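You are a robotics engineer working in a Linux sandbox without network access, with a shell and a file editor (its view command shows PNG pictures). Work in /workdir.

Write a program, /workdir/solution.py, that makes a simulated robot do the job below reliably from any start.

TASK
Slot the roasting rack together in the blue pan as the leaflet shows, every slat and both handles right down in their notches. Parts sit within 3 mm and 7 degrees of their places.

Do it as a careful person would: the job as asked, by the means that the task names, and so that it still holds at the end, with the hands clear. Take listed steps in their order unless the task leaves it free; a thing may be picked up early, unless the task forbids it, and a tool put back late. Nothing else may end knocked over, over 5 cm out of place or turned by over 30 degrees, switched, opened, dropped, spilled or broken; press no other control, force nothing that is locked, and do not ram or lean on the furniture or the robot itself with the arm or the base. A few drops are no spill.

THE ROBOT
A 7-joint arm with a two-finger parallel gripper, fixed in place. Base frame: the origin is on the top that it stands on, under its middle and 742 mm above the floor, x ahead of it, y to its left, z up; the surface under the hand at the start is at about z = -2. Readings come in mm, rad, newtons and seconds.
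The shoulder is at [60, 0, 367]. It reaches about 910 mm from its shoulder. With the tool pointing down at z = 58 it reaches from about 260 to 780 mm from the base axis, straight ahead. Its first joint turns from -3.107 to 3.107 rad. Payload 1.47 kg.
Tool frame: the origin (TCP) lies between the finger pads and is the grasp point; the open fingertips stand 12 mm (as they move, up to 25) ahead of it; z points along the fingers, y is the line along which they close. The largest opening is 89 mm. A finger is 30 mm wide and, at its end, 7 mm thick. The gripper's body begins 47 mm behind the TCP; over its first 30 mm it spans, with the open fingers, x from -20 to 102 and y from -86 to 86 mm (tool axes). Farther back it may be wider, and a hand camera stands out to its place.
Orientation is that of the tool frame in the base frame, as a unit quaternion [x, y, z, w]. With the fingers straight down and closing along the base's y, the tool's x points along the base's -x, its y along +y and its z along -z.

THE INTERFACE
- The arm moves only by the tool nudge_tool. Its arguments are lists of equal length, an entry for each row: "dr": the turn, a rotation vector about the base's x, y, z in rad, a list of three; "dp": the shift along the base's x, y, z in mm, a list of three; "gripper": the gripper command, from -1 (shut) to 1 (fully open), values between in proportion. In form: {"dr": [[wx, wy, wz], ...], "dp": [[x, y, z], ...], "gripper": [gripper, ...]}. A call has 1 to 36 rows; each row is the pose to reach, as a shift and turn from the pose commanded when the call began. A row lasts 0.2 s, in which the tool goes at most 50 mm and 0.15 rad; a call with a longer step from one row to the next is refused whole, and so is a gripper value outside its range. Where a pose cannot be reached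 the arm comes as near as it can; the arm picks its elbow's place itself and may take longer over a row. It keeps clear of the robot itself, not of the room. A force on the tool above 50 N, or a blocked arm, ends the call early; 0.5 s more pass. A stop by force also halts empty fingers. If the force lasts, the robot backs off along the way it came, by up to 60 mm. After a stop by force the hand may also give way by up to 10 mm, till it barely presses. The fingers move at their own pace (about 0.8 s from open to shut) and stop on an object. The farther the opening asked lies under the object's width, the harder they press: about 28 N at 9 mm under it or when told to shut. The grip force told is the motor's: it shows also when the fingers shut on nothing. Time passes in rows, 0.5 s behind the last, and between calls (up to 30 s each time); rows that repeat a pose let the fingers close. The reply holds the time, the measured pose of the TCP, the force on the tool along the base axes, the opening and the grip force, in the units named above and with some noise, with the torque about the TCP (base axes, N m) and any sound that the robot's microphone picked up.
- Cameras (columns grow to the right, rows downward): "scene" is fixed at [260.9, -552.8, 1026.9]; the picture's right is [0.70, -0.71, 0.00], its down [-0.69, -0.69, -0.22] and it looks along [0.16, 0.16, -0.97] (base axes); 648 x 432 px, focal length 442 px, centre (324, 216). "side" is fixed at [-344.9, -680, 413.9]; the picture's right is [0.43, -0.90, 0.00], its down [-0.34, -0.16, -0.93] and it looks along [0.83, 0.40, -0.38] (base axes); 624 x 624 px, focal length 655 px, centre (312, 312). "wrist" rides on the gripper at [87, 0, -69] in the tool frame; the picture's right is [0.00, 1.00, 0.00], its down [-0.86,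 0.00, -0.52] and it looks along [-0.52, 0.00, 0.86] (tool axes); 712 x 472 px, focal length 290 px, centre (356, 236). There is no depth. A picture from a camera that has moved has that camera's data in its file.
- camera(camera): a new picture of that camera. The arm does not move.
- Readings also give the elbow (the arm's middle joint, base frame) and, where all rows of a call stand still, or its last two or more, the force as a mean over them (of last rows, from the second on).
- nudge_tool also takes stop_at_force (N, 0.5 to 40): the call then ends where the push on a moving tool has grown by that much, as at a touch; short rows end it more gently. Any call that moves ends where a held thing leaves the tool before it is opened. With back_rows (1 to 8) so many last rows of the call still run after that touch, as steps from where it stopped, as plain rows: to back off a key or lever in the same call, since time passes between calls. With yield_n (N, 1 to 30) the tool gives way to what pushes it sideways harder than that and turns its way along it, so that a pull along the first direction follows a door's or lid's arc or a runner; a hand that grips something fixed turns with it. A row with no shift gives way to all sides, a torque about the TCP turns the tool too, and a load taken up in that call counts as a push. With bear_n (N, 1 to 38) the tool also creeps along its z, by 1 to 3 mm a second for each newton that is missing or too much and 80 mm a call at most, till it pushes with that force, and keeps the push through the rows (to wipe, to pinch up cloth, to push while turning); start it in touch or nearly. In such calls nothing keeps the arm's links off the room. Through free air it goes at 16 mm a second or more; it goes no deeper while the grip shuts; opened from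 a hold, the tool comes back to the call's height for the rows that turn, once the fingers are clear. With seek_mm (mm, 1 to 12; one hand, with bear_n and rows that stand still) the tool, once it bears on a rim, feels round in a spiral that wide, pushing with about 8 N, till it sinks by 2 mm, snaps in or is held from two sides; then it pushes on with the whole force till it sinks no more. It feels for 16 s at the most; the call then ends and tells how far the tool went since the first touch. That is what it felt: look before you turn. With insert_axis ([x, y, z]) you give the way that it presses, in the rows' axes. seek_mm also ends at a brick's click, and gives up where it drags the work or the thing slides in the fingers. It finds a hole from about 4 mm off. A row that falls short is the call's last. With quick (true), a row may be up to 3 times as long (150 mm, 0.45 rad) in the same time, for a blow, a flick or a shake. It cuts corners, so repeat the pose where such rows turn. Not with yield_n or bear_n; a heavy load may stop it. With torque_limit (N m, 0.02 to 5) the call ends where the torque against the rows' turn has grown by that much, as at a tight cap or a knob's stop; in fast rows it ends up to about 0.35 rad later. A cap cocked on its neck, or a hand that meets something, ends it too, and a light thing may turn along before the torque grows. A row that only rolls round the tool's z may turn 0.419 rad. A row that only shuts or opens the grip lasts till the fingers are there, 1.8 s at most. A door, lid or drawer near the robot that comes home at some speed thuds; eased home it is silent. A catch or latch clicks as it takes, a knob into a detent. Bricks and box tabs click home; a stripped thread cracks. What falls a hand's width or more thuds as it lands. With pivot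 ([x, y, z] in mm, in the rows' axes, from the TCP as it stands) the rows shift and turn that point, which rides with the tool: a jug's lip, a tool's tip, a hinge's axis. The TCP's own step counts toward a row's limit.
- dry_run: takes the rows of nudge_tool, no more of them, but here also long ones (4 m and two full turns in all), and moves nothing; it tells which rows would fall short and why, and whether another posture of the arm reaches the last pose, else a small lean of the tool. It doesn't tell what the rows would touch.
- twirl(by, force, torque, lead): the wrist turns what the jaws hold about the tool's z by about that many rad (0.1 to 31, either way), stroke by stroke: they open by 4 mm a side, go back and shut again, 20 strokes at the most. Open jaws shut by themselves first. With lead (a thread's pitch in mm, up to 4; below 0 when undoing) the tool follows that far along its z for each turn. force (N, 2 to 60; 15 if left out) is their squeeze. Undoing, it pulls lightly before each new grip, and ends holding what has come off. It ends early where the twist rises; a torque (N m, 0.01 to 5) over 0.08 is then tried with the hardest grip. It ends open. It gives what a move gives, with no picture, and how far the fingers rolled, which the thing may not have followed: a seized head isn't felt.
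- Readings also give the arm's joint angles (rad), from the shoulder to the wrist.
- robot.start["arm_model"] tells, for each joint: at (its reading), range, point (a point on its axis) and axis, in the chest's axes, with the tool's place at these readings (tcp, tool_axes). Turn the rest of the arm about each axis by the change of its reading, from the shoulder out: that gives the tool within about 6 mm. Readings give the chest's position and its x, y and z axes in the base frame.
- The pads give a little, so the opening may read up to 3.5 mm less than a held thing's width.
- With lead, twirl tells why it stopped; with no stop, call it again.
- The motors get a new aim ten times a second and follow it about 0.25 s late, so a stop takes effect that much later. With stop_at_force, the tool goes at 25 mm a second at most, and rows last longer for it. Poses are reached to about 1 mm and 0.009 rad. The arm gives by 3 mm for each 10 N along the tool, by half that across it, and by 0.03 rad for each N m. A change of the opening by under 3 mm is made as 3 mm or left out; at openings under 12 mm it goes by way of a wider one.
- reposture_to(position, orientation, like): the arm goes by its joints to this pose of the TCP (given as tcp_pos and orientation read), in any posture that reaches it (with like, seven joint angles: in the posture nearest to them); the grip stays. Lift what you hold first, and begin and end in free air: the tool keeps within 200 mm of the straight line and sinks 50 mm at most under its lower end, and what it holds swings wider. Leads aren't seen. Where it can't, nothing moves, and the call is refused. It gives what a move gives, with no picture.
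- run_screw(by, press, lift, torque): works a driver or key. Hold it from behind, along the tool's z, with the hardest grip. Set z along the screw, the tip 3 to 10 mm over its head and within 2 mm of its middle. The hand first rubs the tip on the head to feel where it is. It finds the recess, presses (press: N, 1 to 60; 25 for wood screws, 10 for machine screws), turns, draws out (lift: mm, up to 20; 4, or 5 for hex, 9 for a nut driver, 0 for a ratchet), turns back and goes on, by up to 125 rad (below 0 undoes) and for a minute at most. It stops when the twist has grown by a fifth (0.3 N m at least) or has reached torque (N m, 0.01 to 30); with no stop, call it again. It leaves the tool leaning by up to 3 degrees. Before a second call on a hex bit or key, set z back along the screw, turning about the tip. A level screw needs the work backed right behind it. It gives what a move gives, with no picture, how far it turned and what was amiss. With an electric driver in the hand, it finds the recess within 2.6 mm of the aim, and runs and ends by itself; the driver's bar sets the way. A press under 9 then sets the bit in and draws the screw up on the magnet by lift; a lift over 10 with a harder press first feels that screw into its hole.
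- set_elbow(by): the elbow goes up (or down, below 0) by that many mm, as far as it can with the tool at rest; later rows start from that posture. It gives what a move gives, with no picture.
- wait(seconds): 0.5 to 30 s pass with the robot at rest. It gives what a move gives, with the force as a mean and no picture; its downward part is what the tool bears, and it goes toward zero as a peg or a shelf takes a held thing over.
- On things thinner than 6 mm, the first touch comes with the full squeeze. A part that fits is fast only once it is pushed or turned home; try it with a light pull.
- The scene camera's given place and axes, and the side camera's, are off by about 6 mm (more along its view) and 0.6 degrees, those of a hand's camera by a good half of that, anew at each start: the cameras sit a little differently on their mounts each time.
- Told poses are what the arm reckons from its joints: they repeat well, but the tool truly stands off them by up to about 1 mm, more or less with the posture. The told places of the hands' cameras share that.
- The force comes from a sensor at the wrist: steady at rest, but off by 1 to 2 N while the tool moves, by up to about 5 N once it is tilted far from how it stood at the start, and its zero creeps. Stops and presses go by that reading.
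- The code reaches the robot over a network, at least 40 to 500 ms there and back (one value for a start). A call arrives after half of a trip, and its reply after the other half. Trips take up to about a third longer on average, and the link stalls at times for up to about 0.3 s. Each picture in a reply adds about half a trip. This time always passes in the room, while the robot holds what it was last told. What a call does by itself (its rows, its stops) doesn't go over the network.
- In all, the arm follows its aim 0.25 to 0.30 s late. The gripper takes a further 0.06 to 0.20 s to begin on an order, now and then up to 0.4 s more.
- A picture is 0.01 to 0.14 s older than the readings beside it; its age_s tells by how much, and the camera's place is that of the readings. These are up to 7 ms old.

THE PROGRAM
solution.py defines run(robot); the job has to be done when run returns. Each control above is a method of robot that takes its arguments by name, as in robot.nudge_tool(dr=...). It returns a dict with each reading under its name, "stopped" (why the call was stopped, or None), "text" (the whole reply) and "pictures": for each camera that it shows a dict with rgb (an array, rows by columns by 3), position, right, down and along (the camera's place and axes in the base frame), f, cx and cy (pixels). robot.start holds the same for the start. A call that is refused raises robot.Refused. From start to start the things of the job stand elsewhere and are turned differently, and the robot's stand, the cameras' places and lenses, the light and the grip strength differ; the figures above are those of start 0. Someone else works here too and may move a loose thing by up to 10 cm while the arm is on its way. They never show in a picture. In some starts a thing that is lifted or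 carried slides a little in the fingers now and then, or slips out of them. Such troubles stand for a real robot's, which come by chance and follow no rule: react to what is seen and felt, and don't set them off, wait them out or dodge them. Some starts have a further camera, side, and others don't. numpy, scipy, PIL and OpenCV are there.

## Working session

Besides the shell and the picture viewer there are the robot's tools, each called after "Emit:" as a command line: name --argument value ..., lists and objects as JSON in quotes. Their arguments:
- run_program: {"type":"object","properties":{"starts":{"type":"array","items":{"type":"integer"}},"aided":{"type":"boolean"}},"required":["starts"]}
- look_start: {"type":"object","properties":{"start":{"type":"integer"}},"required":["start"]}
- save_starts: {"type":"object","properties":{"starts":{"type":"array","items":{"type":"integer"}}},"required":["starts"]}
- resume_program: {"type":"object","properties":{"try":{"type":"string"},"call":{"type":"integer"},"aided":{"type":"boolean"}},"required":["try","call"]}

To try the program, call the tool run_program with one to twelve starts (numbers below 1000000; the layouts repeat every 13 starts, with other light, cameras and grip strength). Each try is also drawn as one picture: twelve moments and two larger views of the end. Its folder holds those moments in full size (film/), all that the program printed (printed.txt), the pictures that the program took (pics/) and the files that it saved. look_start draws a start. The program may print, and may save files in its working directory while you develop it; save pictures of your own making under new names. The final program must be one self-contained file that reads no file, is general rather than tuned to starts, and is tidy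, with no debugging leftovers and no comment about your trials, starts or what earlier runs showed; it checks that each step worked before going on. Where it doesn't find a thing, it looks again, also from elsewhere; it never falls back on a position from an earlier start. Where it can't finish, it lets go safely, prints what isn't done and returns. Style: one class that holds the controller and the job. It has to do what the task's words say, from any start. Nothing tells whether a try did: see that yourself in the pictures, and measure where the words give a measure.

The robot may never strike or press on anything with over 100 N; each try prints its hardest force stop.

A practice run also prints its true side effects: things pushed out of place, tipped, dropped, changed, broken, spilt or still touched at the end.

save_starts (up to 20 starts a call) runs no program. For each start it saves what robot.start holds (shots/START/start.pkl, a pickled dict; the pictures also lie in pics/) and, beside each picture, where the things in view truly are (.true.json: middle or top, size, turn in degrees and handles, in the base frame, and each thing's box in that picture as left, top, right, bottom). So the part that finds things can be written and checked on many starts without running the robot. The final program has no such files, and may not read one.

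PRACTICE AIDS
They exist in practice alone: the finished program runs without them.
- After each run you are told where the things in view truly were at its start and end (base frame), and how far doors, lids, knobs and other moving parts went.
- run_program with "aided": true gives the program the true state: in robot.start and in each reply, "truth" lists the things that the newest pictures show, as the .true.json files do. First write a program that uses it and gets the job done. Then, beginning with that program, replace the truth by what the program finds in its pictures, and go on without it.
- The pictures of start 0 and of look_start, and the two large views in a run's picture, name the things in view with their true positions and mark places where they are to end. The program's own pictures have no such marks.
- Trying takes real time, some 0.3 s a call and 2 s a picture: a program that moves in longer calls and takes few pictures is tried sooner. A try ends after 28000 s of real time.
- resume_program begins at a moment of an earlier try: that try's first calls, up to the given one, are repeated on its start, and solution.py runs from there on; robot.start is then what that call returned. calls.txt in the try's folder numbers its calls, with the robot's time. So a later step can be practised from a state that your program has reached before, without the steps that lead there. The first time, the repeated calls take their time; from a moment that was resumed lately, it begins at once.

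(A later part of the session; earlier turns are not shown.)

View /workdir/v/a.png

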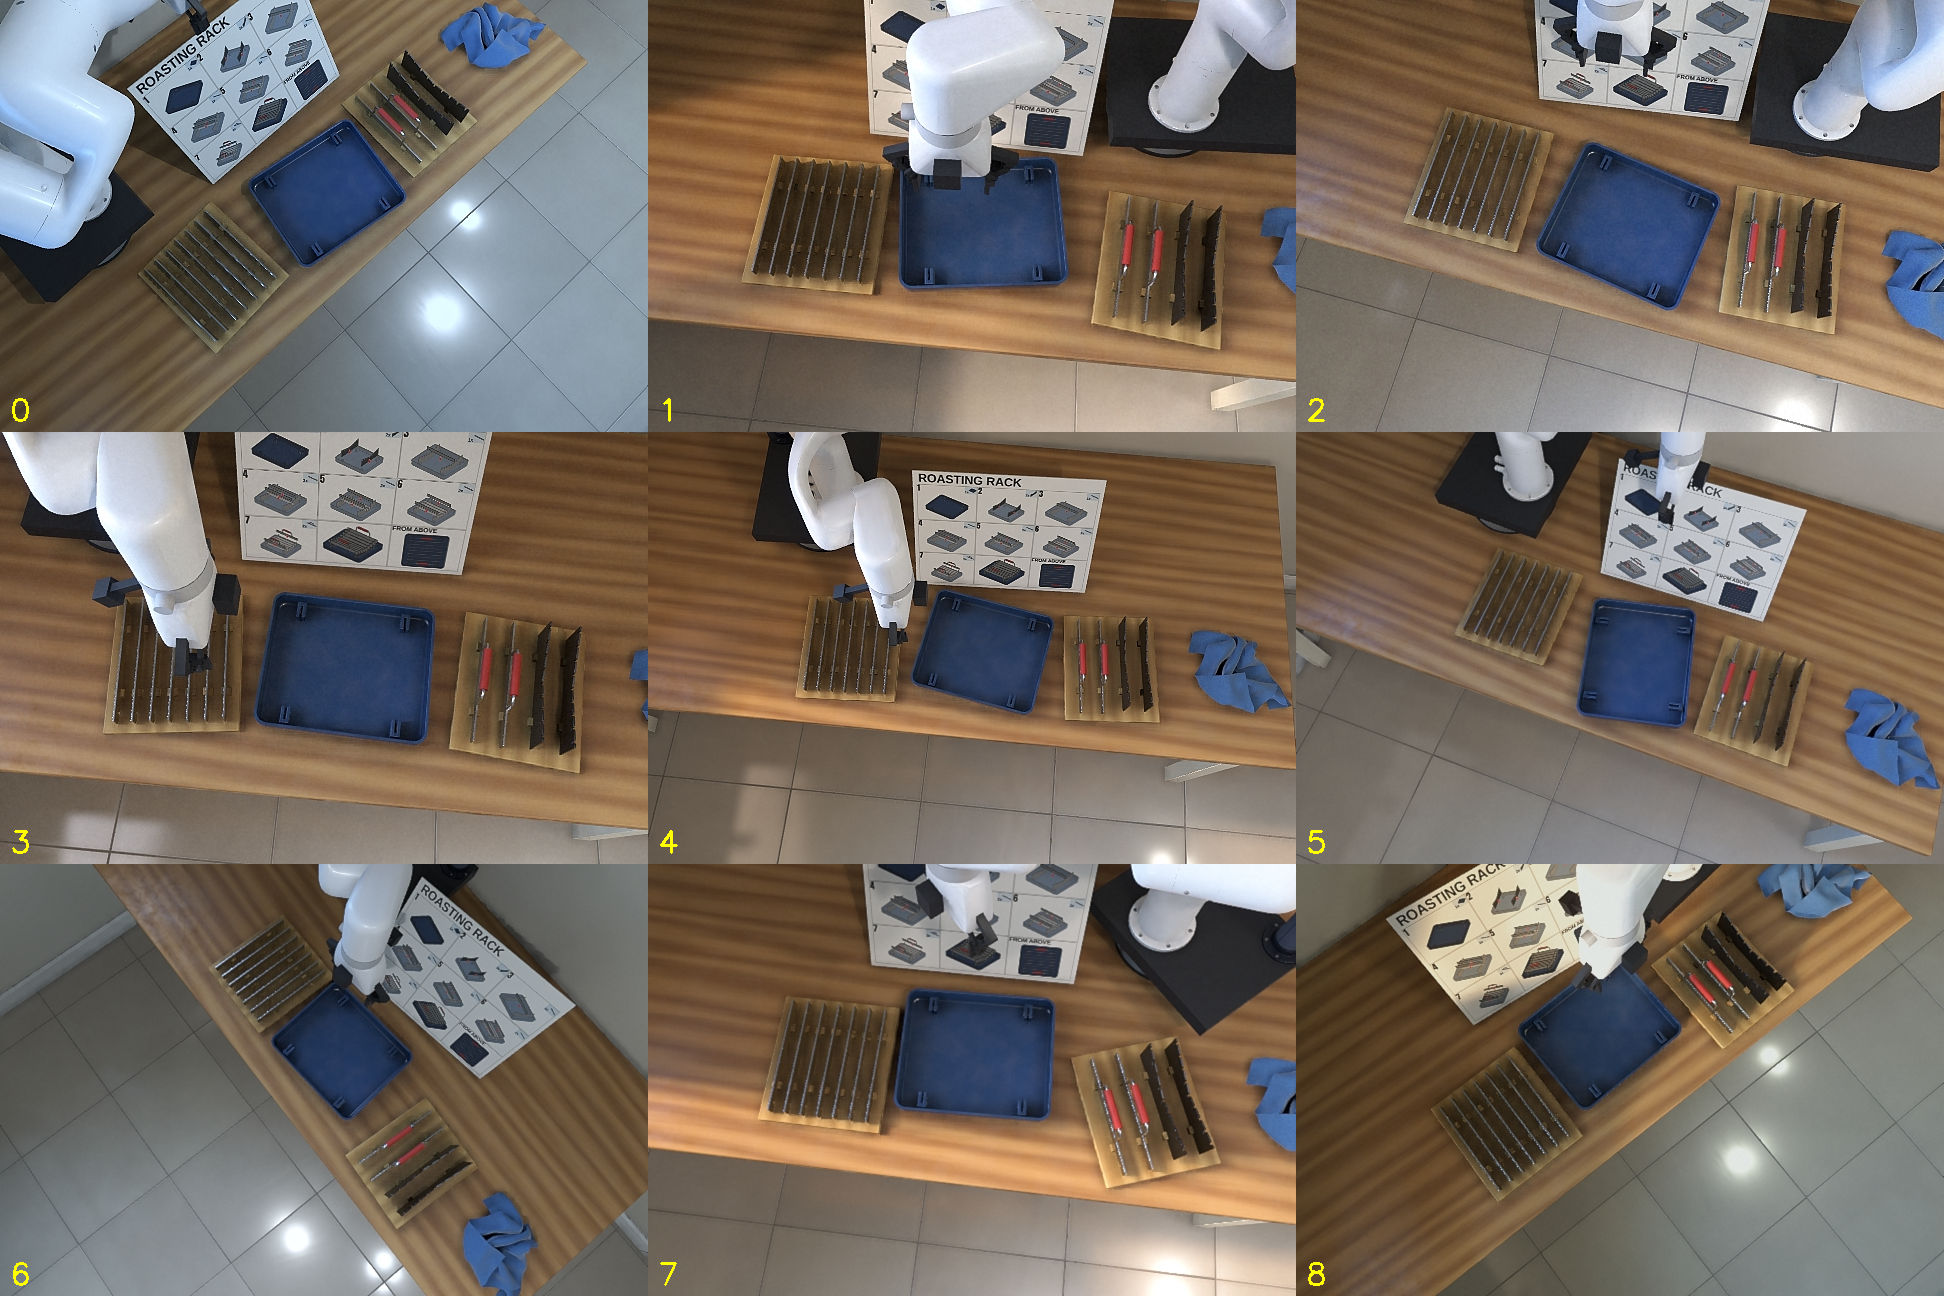

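View /workdir/v/b.png

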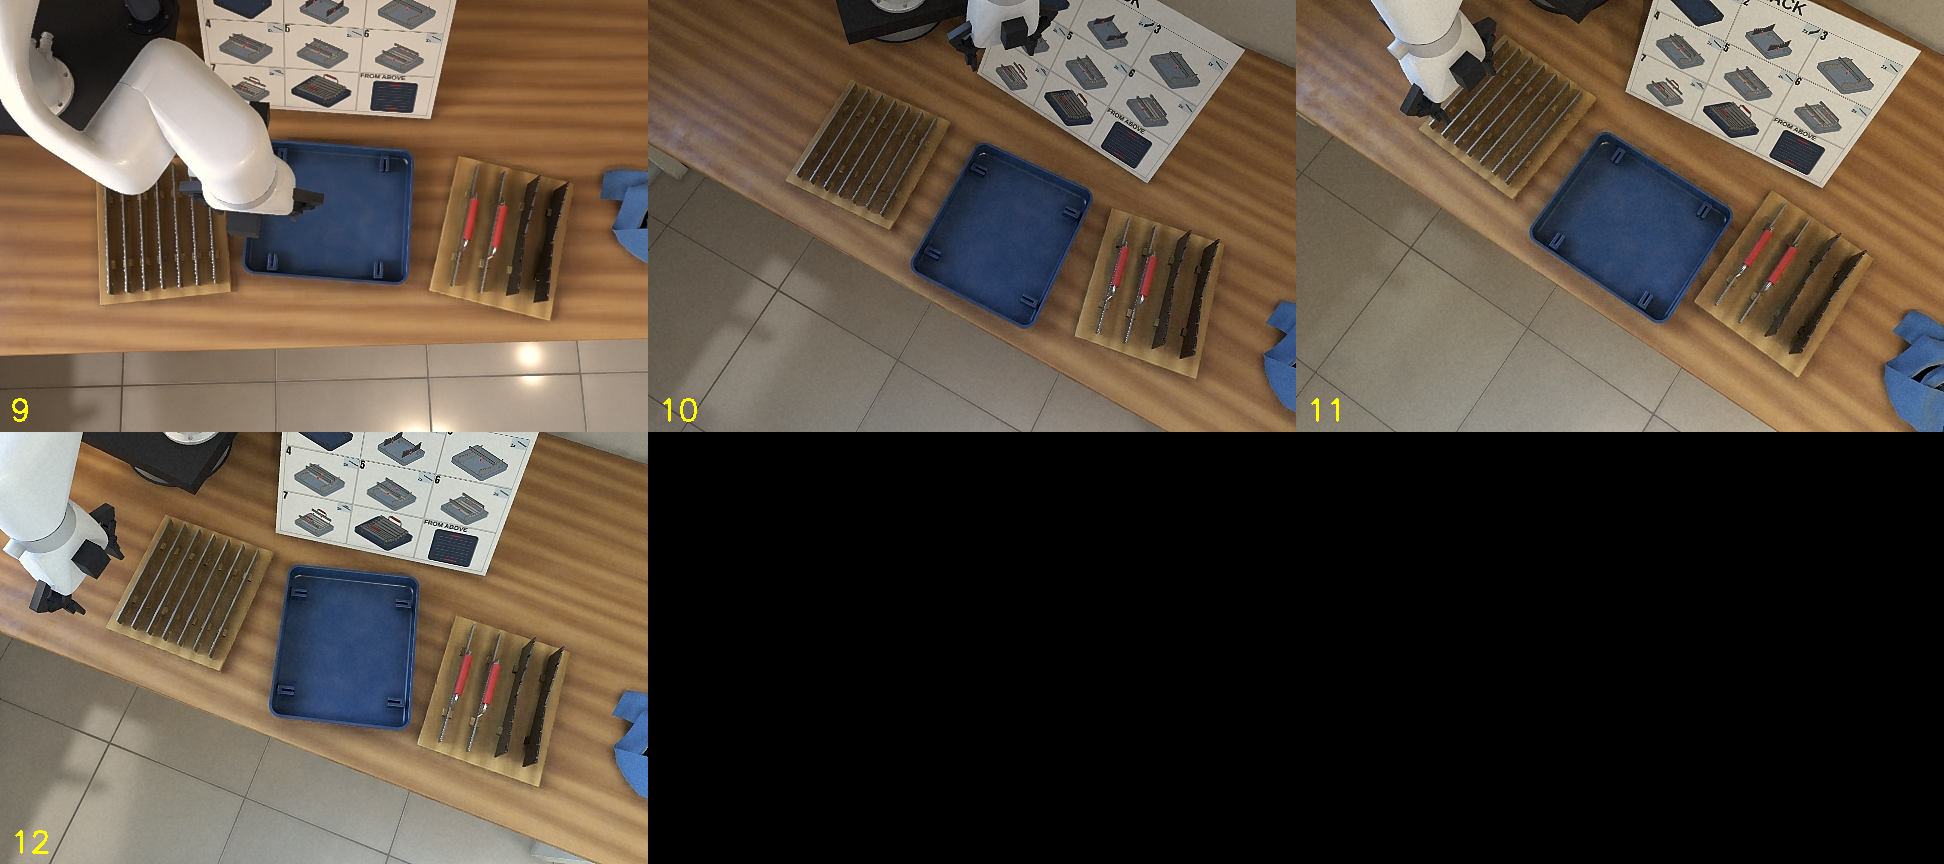

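```bash
cd /workdir; python3 -c "
import json,glob
for s in range(13):
    seen={}
    for f in glob.glob(f'shots/{s}/pics/*.true.json'):
        for t in json.load(open(f))['things']:
            seen[(t['name'],tuple(t['centre']))]=t
    print('---',s)
    for k in sorted(seen):
        t=seen[k]; print(' ',t['name'],t['centre'],t['size'],t['yaw'],t['foot_top_z'],{a:b for a,b in t.items() if a not in ('name','centre','size','yaw','foot_top_z','box','tilt')})
"
```

```text
--- 0
  blue roasting pan [456.0, -351.0, 16.0] [290.0, 245.0, 36.0] -10.0 [-2.0, 34.0] {}
  notched plate [771.0, -346.0, 43.0] [212.0, 3.0, 66.0] 87.0 [10.0, 76.0] {}
  notched plate [821.0, -348.0, 43.0] [212.0, 3.0, 66.0] 87.0 [10.0, 76.0] {}
  rack leaflet [490.0, -50.0, 131.0] [420.0, 193.0, 265.0] -1.0 [-2.0, 264.0] {}
  red lifting handle [672.0, -341.0, 43.0] [228.0, 14.0, 65.0] 87.0 [10.0, 75.0] {}
  red lifting handle [722.0, -343.0, 43.0] [228.0, 14.0, 65.0] 87.0 [10.0, 75.0] {}
  steel slat [43.0, -311.0, 21.0] [228.0, 3.0, 22.0] 93.0 [10.0, 32.0] {}
  steel slat [74.0, -309.0, 21.0] [228.0, 3.0, 22.0] 93.0 [10.0, 32.0] {}
  steel slat [105.0, -307.0, 21.0] [228.0, 3.0, 22.0] 93.0 [10.0, 32.0] {}
  steel slat [136.0, -306.0, 21.0] [228.0, 3.0, 22.0] 93.0 [10.0, 32.0] {}
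  steel slat [167.0, -304.0, 21.0] [228.0, 3.0, 22.0] 93.0 [10.0, 32.0] {}
  steel slat [198.0, -303.0, 21.0] [228.0, 3.0, 22.0] 93.0 [10.0, 32.0] {}
  steel slat [229.0, -301.0, 21.0] [228.0, 3.0, 22.0] 93.0 [10.0, 32.0] {}
--- 1
  blue roasting pan [280.0, -357.0, 13.0] [290.0, 245.0, 36.0] 95.0 [-5.0, 31.0] {}
  notched plate [345.0, -6.0, 40.0] [212.0, 3.0, 66.0] 171.0 [7.0, 73.0] {}
  notched plate [353.0, 44.0, 40.0] [212.0, 3.0, 66.0] 171.0 [7.0, 73.0] {}
  rack leaflet [11.0, -369.0, 127.0] [420.0, 193.0, 265.0] 86.0 [-5.0, 260.0] {}
  red lifting handle [329.0, -104.0, 39.0] [228.0, 14.0, 65.0] 171.0 [7.0, 72.0] {}
  red lifting handle [337.0, -55.0, 39.0] [228.0, 14.0, 65.0] 171.0 [7.0, 72.0] {}
  slat board [287.0, -652.0, 5.0] [235.0, 260.0, 20.0] 88.0 [-5.0, 15.0] {}
  steel slat [283.0, -745.0, 18.0] [228.0, 3.0, 22.0] 178.0 [7.0, 29.0] {}
  steel slat [284.0, -714.0, 18.0] [228.0, 3.0, 22.0] 178.0 [7.0, 29.0] {}
  steel slat [286.0, -683.0, 18.0] [228.0, 3.0, 22.0] 178.0 [7.0, 29.0] {}
  steel slat [287.0, -652.0, 18.0] [228.0, 3.0, 22.0] 178.0 [7.0, 29.0] {}
  steel slat [288.0, -621.0, 18.0] [228.0, 3.0, 22.0] 178.0 [7.0, 29.0] {}
  steel slat [290.0, -590.0, 18.0] [228.0, 3.0, 22.0] 178.0 [7.0, 29.0] {}
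  steel slat [291.0, -559.0, 18.0] [228.0, 3.0, 22.0] 178.0 [7.0, 29.0] {}
--- 2
  blue roasting pan [325.0, -334.0, 18.0] [290.0, 245.0, 36.0] 76.0 [0.0, 36.0] {}
  notched plate [336.0, -2.0, 45.0] [212.0, 3.0, 66.0] 179.0 [12.0, 78.0] {}
  notched plate [337.0, 48.0, 45.0] [212.0, 3.0, 66.0] 179.0 [12.0, 78.0] {}
  rack leaflet [-23.0, -361.0, 132.0] [420.0, 193.0, 265.0] 93.0 [0.0, 265.0] {}
  red lifting handle [334.0, -102.0, 44.0] [228.0, 14.0, 65.0] 179.0 [12.0, 77.0] {}
  red lifting handle [335.0, -52.0, 44.0] [228.0, 14.0, 65.0] 179.0 [12.0, 77.0] {}
  slat board [275.0, -647.0, 10.0] [235.0, 260.0, 20.0] 85.0 [0.0, 20.0] {}
  steel slat [267.0, -740.0, 23.0] [228.0, 3.0, 22.0] 175.0 [12.0, 34.0] {}
  steel slat [269.0, -709.0, 23.0] [228.0, 3.0, 22.0] 175.0 [12.0, 34.0] {}
  steel slat [272.0, -678.0, 23.0] [228.0, 3.0, 22.0] 175.0 [12.0, 34.0] {}
  steel slat [275.0, -647.0, 23.0] [228.0, 3.0, 22.0] 175.0 [12.0, 34.0] {}
  steel slat [278.0, -616.0, 23.0] [228.0, 3.0, 22.0] 175.0 [12.0, 34.0] {}
  steel slat [281.0, -585.0, 23.0] [228.0, 3.0, 22.0] 175.0 [12.0, 34.0] {}
  steel slat [283.0, -555.0, 23.0] [228.0, 3.0, 22.0] 175.0 [12.0, 34.0] {}
--- 3
  blue roasting pan [461.0, -315.0, 12.0] [290.0, 245.0, 36.0] -2.0 [-6.0, 30.0] {}
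  notched plate [792.0, -327.0, 39.0] [212.0, 3.0, 66.0] 84.0 [6.0, 72.0] {}
  notched plate [842.0, -332.0, 39.0] [212.0, 3.0, 66.0] 84.0 [6.0, 72.0] {}
  red lifting handle [692.0, -316.0, 38.0] [228.0, 14.0, 65.0] 84.0 [6.0, 71.0] {}
  red lifting handle [742.0, -321.0, 38.0] [228.0, 14.0, 65.0] 84.0 [6.0, 71.0] {}
  slat board [155.0, -326.0, 4.0] [235.0, 260.0, 20.0] 6.0 [-6.0, 14.0] {}
  steel slat [63.0, -336.0, 17.0] [228.0, 3.0, 22.0] 96.0 [6.0, 28.0] {}
  steel slat [94.0, -333.0, 17.0] [228.0, 3.0, 22.0] 96.0 [6.0, 28.0] {}
  steel slat [125.0, -330.0, 17.0] [228.0, 3.0, 22.0] 96.0 [6.0, 28.0] {}
  steel slat [155.0, -326.0, 17.0] [228.0, 3.0, 22.0] 96.0 [6.0, 28.0] {}
  steel slat [186.0, -323.0, 17.0] [228.0, 3.0, 22.0] 96.0 [6.0, 28.0] {}
  steel slat [217.0, -319.0, 17.0] [228.0, 3.0, 22.0] 96.0 [6.0, 28.0] {}
  steel slat [248.0, -316.0, 17.0] [228.0, 3.0, 22.0] 96.0 [6.0, 28.0] {}
--- 4
  blue roasting pan [431.0, -364.0, 13.0] [290.0, 245.0, 36.0] 168.0 [-5.0, 31.0] {}
  notched plate [760.0, -383.0, 40.0] [212.0, 3.0, 66.0] 92.0 [7.0, 73.0] {}
  notched plate [810.0, -382.0, 40.0] [212.0, 3.0, 66.0] 92.0 [7.0, 73.0] {}
  rack leaflet [466.0, -95.0, 128.0] [420.0, 193.0, 265.0] 0.0 [-5.0, 261.0] {}
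  red lifting handle [660.0, -386.0, 40.0] [228.0, 14.0, 65.0] 92.0 [7.0, 72.0] {}
  red lifting handle [710.0, -384.0, 40.0] [228.0, 14.0, 65.0] 92.0 [7.0, 72.0] {}
  slat board [113.0, -368.0, 5.0] [235.0, 260.0, 20.0] 0.0 [-5.0, 15.0] {}
  steel slat [20.0, -368.0, 18.0] [228.0, 3.0, 22.0] 90.0 [7.0, 29.0] {}
  steel slat [51.0, -368.0, 18.0] [228.0, 3.0, 22.0] 90.0 [7.0, 29.0] {}
  steel slat [82.0, -368.0, 18.0] [228.0, 3.0, 22.0] 90.0 [7.0, 29.0] {}
  steel slat [113.0, -368.0, 18.0] [228.0, 3.0, 22.0] 90.0 [7.0, 29.0] {}
  steel slat [144.0, -368.0, 18.0] [228.0, 3.0, 22.0] 90.0 [7.0, 29.0] {}
  steel slat [175.0, -367.0, 18.0] [228.0, 3.0, 22.0] 90.0 [7.0, 29.0] {}
  steel slat [206.0, -367.0, 18.0] [228.0, 3.0, 22.0] 90.0 [7.0, 29.0] {}
--- 5
  blue roasting pan [486.0, -314.0, 17.0] [290.0, 245.0, 36.0] -75.0 [-1.0, 35.0] {}
  notched plate [794.0, -286.0, 44.0] [212.0, 3.0, 66.0] 93.0 [11.0, 77.0] {}
  notched plate [843.0, -283.0, 44.0] [212.0, 3.0, 66.0] 93.0 [11.0, 77.0] {}
  rack leaflet [510.0, -12.0, 131.0] [420.0, 193.0, 265.0] 4.0 [-1.0, 264.0] {}
  red lifting handle [694.0, -290.0, 43.0] [228.0, 14.0, 65.0] 93.0 [11.0, 76.0] {}
  red lifting handle [744.0, -288.0, 43.0] [228.0, 14.0, 65.0] 93.0 [11.0, 76.0] {}
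  steel slat [66.0, -286.0, 22.0] [228.0, 3.0, 22.0] 92.0 [11.0, 33.0] {}
  steel slat [97.0, -285.0, 22.0] [228.0, 3.0, 22.0] 92.0 [11.0, 33.0] {}
  steel slat [128.0, -284.0, 22.0] [228.0, 3.0, 22.0] 92.0 [11.0, 33.0] {}
  steel slat [159.0, -282.0, 22.0] [228.0, 3.0, 22.0] 92.0 [11.0, 33.0] {}
  steel slat [190.0, -281.0, 22.0] [228.0, 3.0, 22.0] 92.0 [11.0, 33.0] {}
  steel slat [221.0, -280.0, 22.0] [228.0, 3.0, 22.0] 92.0 [11.0, 33.0] {}
  steel slat [252.0, -278.0, 22.0] [228.0, 3.0, 22.0] 92.0 [11.0, 33.0] {}
--- 6
  blue roasting pan [439.0, 320.0, 10.0] [290.0, 245.0, 36.0] 91.0 [-8.0, 28.0] {}
  notched plate [504.0, 675.0, 37.0] [212.0, 3.0, 66.0] 173.0 [4.0, 70.0] {}
  notched plate [510.0, 725.0, 37.0] [212.0, 3.0, 66.0] 173.0 [4.0, 70.0] {}
  rack leaflet [137.0, 403.0, 124.0] [420.0, 193.0, 265.0] 94.0 [-8.0, 257.0] {}
  red lifting handle [491.0, 576.0, 36.0] [228.0, 14.0, 65.0] 173.0 [4.0, 69.0] {}
  red lifting handle [497.0, 626.0, 36.0] [228.0, 14.0, 65.0] 173.0 [4.0, 69.0] {}
  slat board [430.0, 29.0, 2.0] [235.0, 260.0, 20.0] 86.0 [-8.0, 12.0] {}
  steel slat [424.0, -64.0, 15.0] [228.0, 3.0, 22.0] 176.0 [4.0, 26.0] {}
  steel slat [426.0, -33.0, 15.0] [228.0, 3.0, 22.0] 176.0 [4.0, 26.0] {}
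  steel slat [428.0, -2.0, 15.0] [228.0, 3.0, 22.0] 176.0 [4.0, 26.0] {}
  steel slat [430.0, 29.0, 15.0] [228.0, 3.0, 22.0] 176.0 [4.0, 26.0] {}
  steel slat [433.0, 60.0, 15.0] [228.0, 3.0, 22.0] 176.0 [4.0, 26.0] {}
  steel slat [435.0, 91.0, 15.0] [228.0, 3.0, 22.0] 176.0 [4.0, 26.0] {}
  steel slat [437.0, 122.0, 15.0] [228.0, 3.0, 22.0] 176.0 [4.0, 26.0] {}
--- 7
  blue roasting pan [488.0, -10.0, 16.0] [290.0, 245.0, 36.0] 140.0 [-2.0, 34.0] {}
  notched plate [221.0, 290.0, 43.0] [212.0, 3.0, 66.0] -113.0 [10.0, 76.0] {}
  notched plate [267.0, 271.0, 43.0] [212.0, 3.0, 66.0] -113.0 [10.0, 76.0] {}
  rack leaflet [328.0, -236.0, 130.0] [420.0, 193.0, 265.0] 139.0 [-2.0, 263.0] {}
  red lifting handle [313.0, 251.0, 42.0] [228.0, 14.0, 65.0] -113.0 [10.0, 75.0] {}
  red lifting handle [359.0, 231.0, 42.0] [228.0, 14.0, 65.0] -113.0 [10.0, 75.0] {}
  slat board [728.0, -166.0, 8.0] [235.0, 260.0, 20.0] 138.0 [-2.0, 18.0] {}
  steel slat [659.0, -104.0, 21.0] [228.0, 3.0, 22.0] -132.0 [10.0, 32.0] {}
  steel slat [682.0, -125.0, 21.0] [228.0, 3.0, 22.0] -132.0 [10.0, 32.0] {}
  steel slat [705.0, -145.0, 21.0] [228.0, 3.0, 22.0] -132.0 [10.0, 32.0] {}
  steel slat [728.0, -166.0, 21.0] [228.0, 3.0, 22.0] -132.0 [10.0, 32.0] {}
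  steel slat [751.0, -187.0, 21.0] [228.0, 3.0, 22.0] -132.0 [10.0, 32.0] {}
  steel slat [774.0, -207.0, 21.0] [228.0, 3.0, 22.0] -132.0 [10.0, 32.0] {}
  steel slat [797.0, -228.0, 21.0] [228.0, 3.0, 22.0] -132.0 [10.0, 32.0] {}
--- 8
  blue roasting pan [207.0, -387.0, 15.0] [290.0, 245.0, 36.0] 85.0 [-3.0, 33.0] {}
  notched plate [319.0, -70.0, 42.0] [212.0, 3.0, 66.0] 174.0 [9.0, 75.0] {}
  notched plate [324.0, -20.0, 42.0] [212.0, 3.0, 66.0] 174.0 [9.0, 75.0] {}
  plate board [316.0, -95.0, 9.0] [220.0, 260.0, 24.0] 84.0 [-3.0, 21.0] {}
  rack leaflet [-62.0, -356.0, 130.0] [420.0, 193.0, 265.0] 77.0 [-3.0, 263.0] {}
  red lifting handle [309.0, -169.0, 42.0] [228.0, 14.0, 65.0] 174.0 [9.0, 74.0] {}
  red lifting handle [314.0, -120.0, 42.0] [228.0, 14.0, 65.0] 174.0 [9.0, 74.0] {}
  steel slat [194.0, -773.0, 20.0] [228.0, 3.0, 22.0] 173.0 [9.0, 31.0] {}
  steel slat [197.0, -742.0, 20.0] [228.0, 3.0, 22.0] 173.0 [9.0, 31.0] {}
  steel slat [201.0, -711.0, 20.0] [228.0, 3.0, 22.0] 173.0 [9.0, 31.0] {}
  steel slat [205.0, -681.0, 20.0] [228.0, 3.0, 22.0] 173.0 [9.0, 31.0] {}
  steel slat [209.0, -650.0, 20.0] [228.0, 3.0, 22.0] 173.0 [9.0, 31.0] {}
  steel slat [213.0, -619.0, 20.0] [228.0, 3.0, 22.0] 173.0 [9.0, 31.0] {}
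  steel slat [216.0, -588.0, 20.0] [228.0, 3.0, 22.0] 173.0 [9.0, 31.0] {}
--- 9
  blue roasting pan [217.0, 526.0, 18.0] [290.0, 245.0, 36.0] 91.0 [0.0, 36.0] {}
  notched plate [235.0, 871.0, 45.0] [212.0, 3.0, 66.0] 171.0 [12.0, 78.0] {}
  notched plate [243.0, 920.0, 45.0] [212.0, 3.0, 66.0] 171.0 [12.0, 78.0] {}
  rack leaflet [-76.0, 490.0, 133.0] [420.0, 193.0, 265.0] 91.0 [0.0, 265.0] {}
  red lifting handle [219.0, 772.0, 45.0] [228.0, 14.0, 65.0] 171.0 [12.0, 77.0] {}
  red lifting handle [227.0, 821.0, 45.0] [228.0, 14.0, 65.0] 171.0 [12.0, 77.0] {}
  slat board [270.0, 224.0, 10.0] [235.0, 260.0, 20.0] 101.0 [0.0, 20.0] {}
  steel slat [252.0, 315.0, 23.0] [228.0, 3.0, 22.0] -169.0 [12.0, 34.0] {}
  steel slat [258.0, 285.0, 23.0] [228.0, 3.0, 22.0] -169.0 [12.0, 34.0] {}
  steel slat [264.0, 255.0, 23.0] [228.0, 3.0, 22.0] -169.0 [12.0, 34.0] {}
  steel slat [270.0, 224.0, 23.0] [228.0, 3.0, 22.0] -169.0 [12.0, 34.0] {}
  steel slat [276.0, 194.0, 23.0] [228.0, 3.0, 22.0] -169.0 [12.0, 34.0] {}
  steel slat [282.0, 163.0, 23.0] [228.0, 3.0, 22.0] -169.0 [12.0, 34.0] {}
  steel slat [288.0, 133.0, 23.0] [228.0, 3.0, 22.0] -169.0 [12.0, 34.0] {}
--- 10
  blue roasting pan [598.0, 47.0, 18.0] [290.0, 245.0, 36.0] 135.0 [0.0, 36.0] {}
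  notched plate [796.0, 293.0, 45.0] [212.0, 3.0, 66.0] 143.0 [12.0, 78.0] {}
  notched plate [826.0, 333.0, 45.0] [212.0, 3.0, 66.0] 143.0 [12.0, 78.0] {}
  rack leaflet [357.0, 310.0, 132.0] [420.0, 193.0, 265.0] 35.0 [0.0, 265.0] {}
  red lifting handle [735.0, 213.0, 44.0] [228.0, 14.0, 65.0] 143.0 [12.0, 77.0] {}
  red lifting handle [765.0, 253.0, 44.0] [228.0, 14.0, 65.0] 143.0 [12.0, 77.0] {}
  slat board [351.0, -151.0, 10.0] [235.0, 260.0, 20.0] 46.0 [0.0, 20.0] {}
  steel slat [287.0, -218.0, 23.0] [228.0, 3.0, 22.0] 136.0 [12.0, 34.0] {}
  steel slat [308.0, -196.0, 23.0] [228.0, 3.0, 22.0] 136.0 [12.0, 34.0] {}
  steel slat [330.0, -173.0, 23.0] [228.0, 3.0, 22.0] 136.0 [12.0, 34.0] {}
  steel slat [351.0, -151.0, 23.0] [228.0, 3.0, 22.0] 136.0 [12.0, 34.0] {}
  steel slat [372.0, -128.0, 23.0] [228.0, 3.0, 22.0] 136.0 [12.0, 34.0] {}
  steel slat [394.0, -106.0, 23.0] [228.0, 3.0, 22.0] 136.0 [12.0, 34.0] {}
  steel slat [415.0, -83.0, 23.0] [228.0, 3.0, 22.0] 136.0 [12.0, 34.0] {}
--- 11
  blue roasting pan [450.0, -365.0, 8.0] [290.0, 245.0, 36.0] 5.0 [-10.0, 26.0] {}
  notched plate [751.0, -271.0, 35.0] [212.0, 3.0, 66.0] 92.0 [2.0, 68.0] {}
  notched plate [801.0, -270.0, 35.0] [212.0, 3.0, 66.0] 92.0 [2.0, 68.0] {}
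  red lifting handle [651.0, -274.0, 35.0] [228.0, 14.0, 65.0] 92.0 [2.0, 67.0] {}
  red lifting handle [701.0, -273.0, 35.0] [228.0, 14.0, 65.0] 92.0 [2.0, 67.0] {}
  slat board [124.0, -334.0, 0.0] [235.0, 260.0, 20.0] 1.0 [-10.0, 10.0] {}
  steel slat [31.0, -337.0, 13.0] [228.0, 3.0, 22.0] 91.0 [2.0, 24.0] {}
  steel slat [62.0, -336.0, 13.0] [228.0, 3.0, 22.0] 91.0 [2.0, 24.0] {}
  steel slat [93.0, -335.0, 13.0] [228.0, 3.0, 22.0] 91.0 [2.0, 24.0] {}
  steel slat [124.0, -334.0, 13.0] [228.0, 3.0, 22.0] 91.0 [2.0, 24.0] {}
  steel slat [155.0, -334.0, 13.0] [228.0, 3.0, 22.0] 91.0 [2.0, 24.0] {}
  steel slat [186.0, -333.0, 13.0] [228.0, 3.0, 22.0] 91.0 [2.0, 24.0] {}
  steel slat [217.0, -332.0, 13.0] [228.0, 3.0, 22.0] 91.0 [2.0, 24.0] {}
--- 12
  blue roasting pan [525.0, -250.0, 17.0] [290.0, 245.0, 36.0] -69.0 [-1.0, 35.0] {}
  notched plate [832.0, -204.0, 44.0] [212.0, 3.0, 66.0] 98.0 [11.0, 77.0] {}
  notched plate [881.0, -196.0, 44.0] [212.0, 3.0, 66.0] 98.0 [11.0, 77.0] {}
  red lifting handle [733.0, -218.0, 43.0] [228.0, 14.0, 65.0] 98.0 [11.0, 76.0] {}
  red lifting handle [782.0, -211.0, 43.0] [228.0, 14.0, 65.0] 98.0 [11.0, 76.0] {}
  slat board [209.0, -282.0, 9.0] [235.0, 260.0, 20.0] 7.0 [-1.0, 19.0] {}
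  steel slat [117.0, -293.0, 22.0] [228.0, 3.0, 22.0] 97.0 [11.0, 33.0] {}
  steel slat [148.0, -290.0, 22.0] [228.0, 3.0, 22.0] 97.0 [11.0, 33.0] {}
  steel slat [179.0, -286.0, 22.0] [228.0, 3.0, 22.0] 97.0 [11.0, 33.0] {}
  steel slat [209.0, -282.0, 22.0] [228.0, 3.0, 22.0] 97.0 [11.0, 33.0] {}
  steel slat [240.0, -279.0, 22.0] [228.0, 3.0, 22.0] 97.0 [11.0, 33.0] {}
  steel slat [271.0, -275.0, 22.0] [228.0, 3.0, 22.0] 97.0 [11.0, 33.0] {}
  steel slat [302.0, -272.0, 22.0] [228.0, 3.0, 22.0] 97.0 [11.0, 33.0] {}
```

```bash
cd /workdir; python3 -c "
import pickle,numpy as np,cv2
ims=[];w=[]
for s in range(13):
    d=pickle.load(open(f'shots/{s}/start.pkl','rb'))
    im=d['pictures']['side']['rgb'].copy()
    cv2.putText(im,str(s),(10,600),0,1,(255,255,0),2)
    ims.append(im)
    im=d['pictures']['wrist']['rgb'].copy()
    cv2.putText(im,str(s),(10,460),0,1,(255,255,0),2)
    w.append(im)
    print(s,d['joint angles'],d['elbow'],d['chest position'],d['arm_model']['point'][0])
cv2.imwrite('v/a.png',np.vstack([np.hstack(ims[1+i*3:1+i*3+3]) for i in range(2)])[:,:,::-1])
cv2.imwrite('v/b.png',np.vstack([np.hstack(ims[1+i*3:1+i*3+3]) for i in range(2,4)])[:,:,::-1])
cv2.imwrite('v/c.png',np.vstack([np.hstack(w[1+i*3:1+i*3+3]) for i in range(4)])[:,:,::-1])
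"; python3 -c "import scipy,cv2,numpy;print(scipy.__version__,cv2.__version__,numpy.__version__)"; python3 -c "import matplotlib"
```

```text
0 [1.491, -0.806, -1.173, 2.267, -0.752, 1.339, -2.463] [92.0, -201.0, 584.9] [0.1, 0.1, 367.0] [60.0, 0.0, 0.0]
1 [-0.948, 0.087, -0.024, 2.058, 0.003, 0.997, 2.168] [103.9, -64.0, 654.1] [-0.0, -0.1, 367.0] [60.0, 0.0, 0.0]
2 [-1.433, -0.222, 0.084, 2.293, 0.021, 1.068, 1.78] [63.0, 14.0, 663.9] [0.1, -0.2, 366.8] [60.0, 0.0, 0.0]
3 [-1.089, -0.089, 0.035, 2.149, 0.003, 1.079, 2.086] [74.1, -22.9, 664.2] [-0.1, 0.1, 366.9] [60.0, 0.0, 0.0]
4 [-1.11, -0.056, 0.031, 2.093, 0.002, 1.105, 2.061] [78.0, -31.9, 662.1] [-0.0, 0.2, 366.9] [60.0, 0.0, 0.0]
5 [-1.707, -0.929, 1.187, 2.21, 0.845, 1.454, 2.279] [138.9, 214.0, 557.9] [0.0, -0.1, 366.9] [60.0, 0.0, 0.0]
6 [0.665, -0.084, 0.045, 2.426, 0.003, 0.799, -2.435] [79.2, 18.9, 663.0] [-1.4, 0.0, 367.0] [60.0, 0.0, 0.0]
7 [-1.822, -0.934, 1.215, 2.227, 0.866, 1.429, 2.168] [163.0, 205.9, 555.8] [-0.1, 0.0, 366.9] [60.0, 0.0, 0.0]
8 [-1.253, -0.34, 0.093, 2.454, 0.035, 1.026, 1.958] [48.9, 48.0, 661.1] [-0.0, -0.0, 367.0] [60.0, 0.0, 0.0]
9 [1.002, 0.058, 0.105, 1.981, -0.007, 1.103, -2.032] [91.9, 61.1, 657.1] [0.0, -0.1, 367.0] [60.0, 0.0, 0.0]
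10 [1.194, -0.55, -0.845, 2.599, -0.487, 0.988, -2.429] [51.2, -128.9, 635.0] [-0.1, 0.1, 367.0] [60.0, 0.0, 0.0]
11 [-1.337, -0.077, 0.038, 2.269, 0.003, 0.949, 1.841] [69.0, -29.0, 663.1] [-0.0, 0.2, 367.0] [60.0, 0.0, 0.0]
12 [-1.312, -0.082, 0.047, 2.3, 0.005, 0.923, 1.873] [70.2, -27.1, 662.9] [-0.1, -0.3, 366.9] [60.0, 0.0, 0.0]
1.16.1 4.12.0 2.3.5Traceback (most recent call last):
  File "<string>", line 1, in <module>
    import matplotlib
ModuleNotFoundError: No module named 'matplotlib'
```

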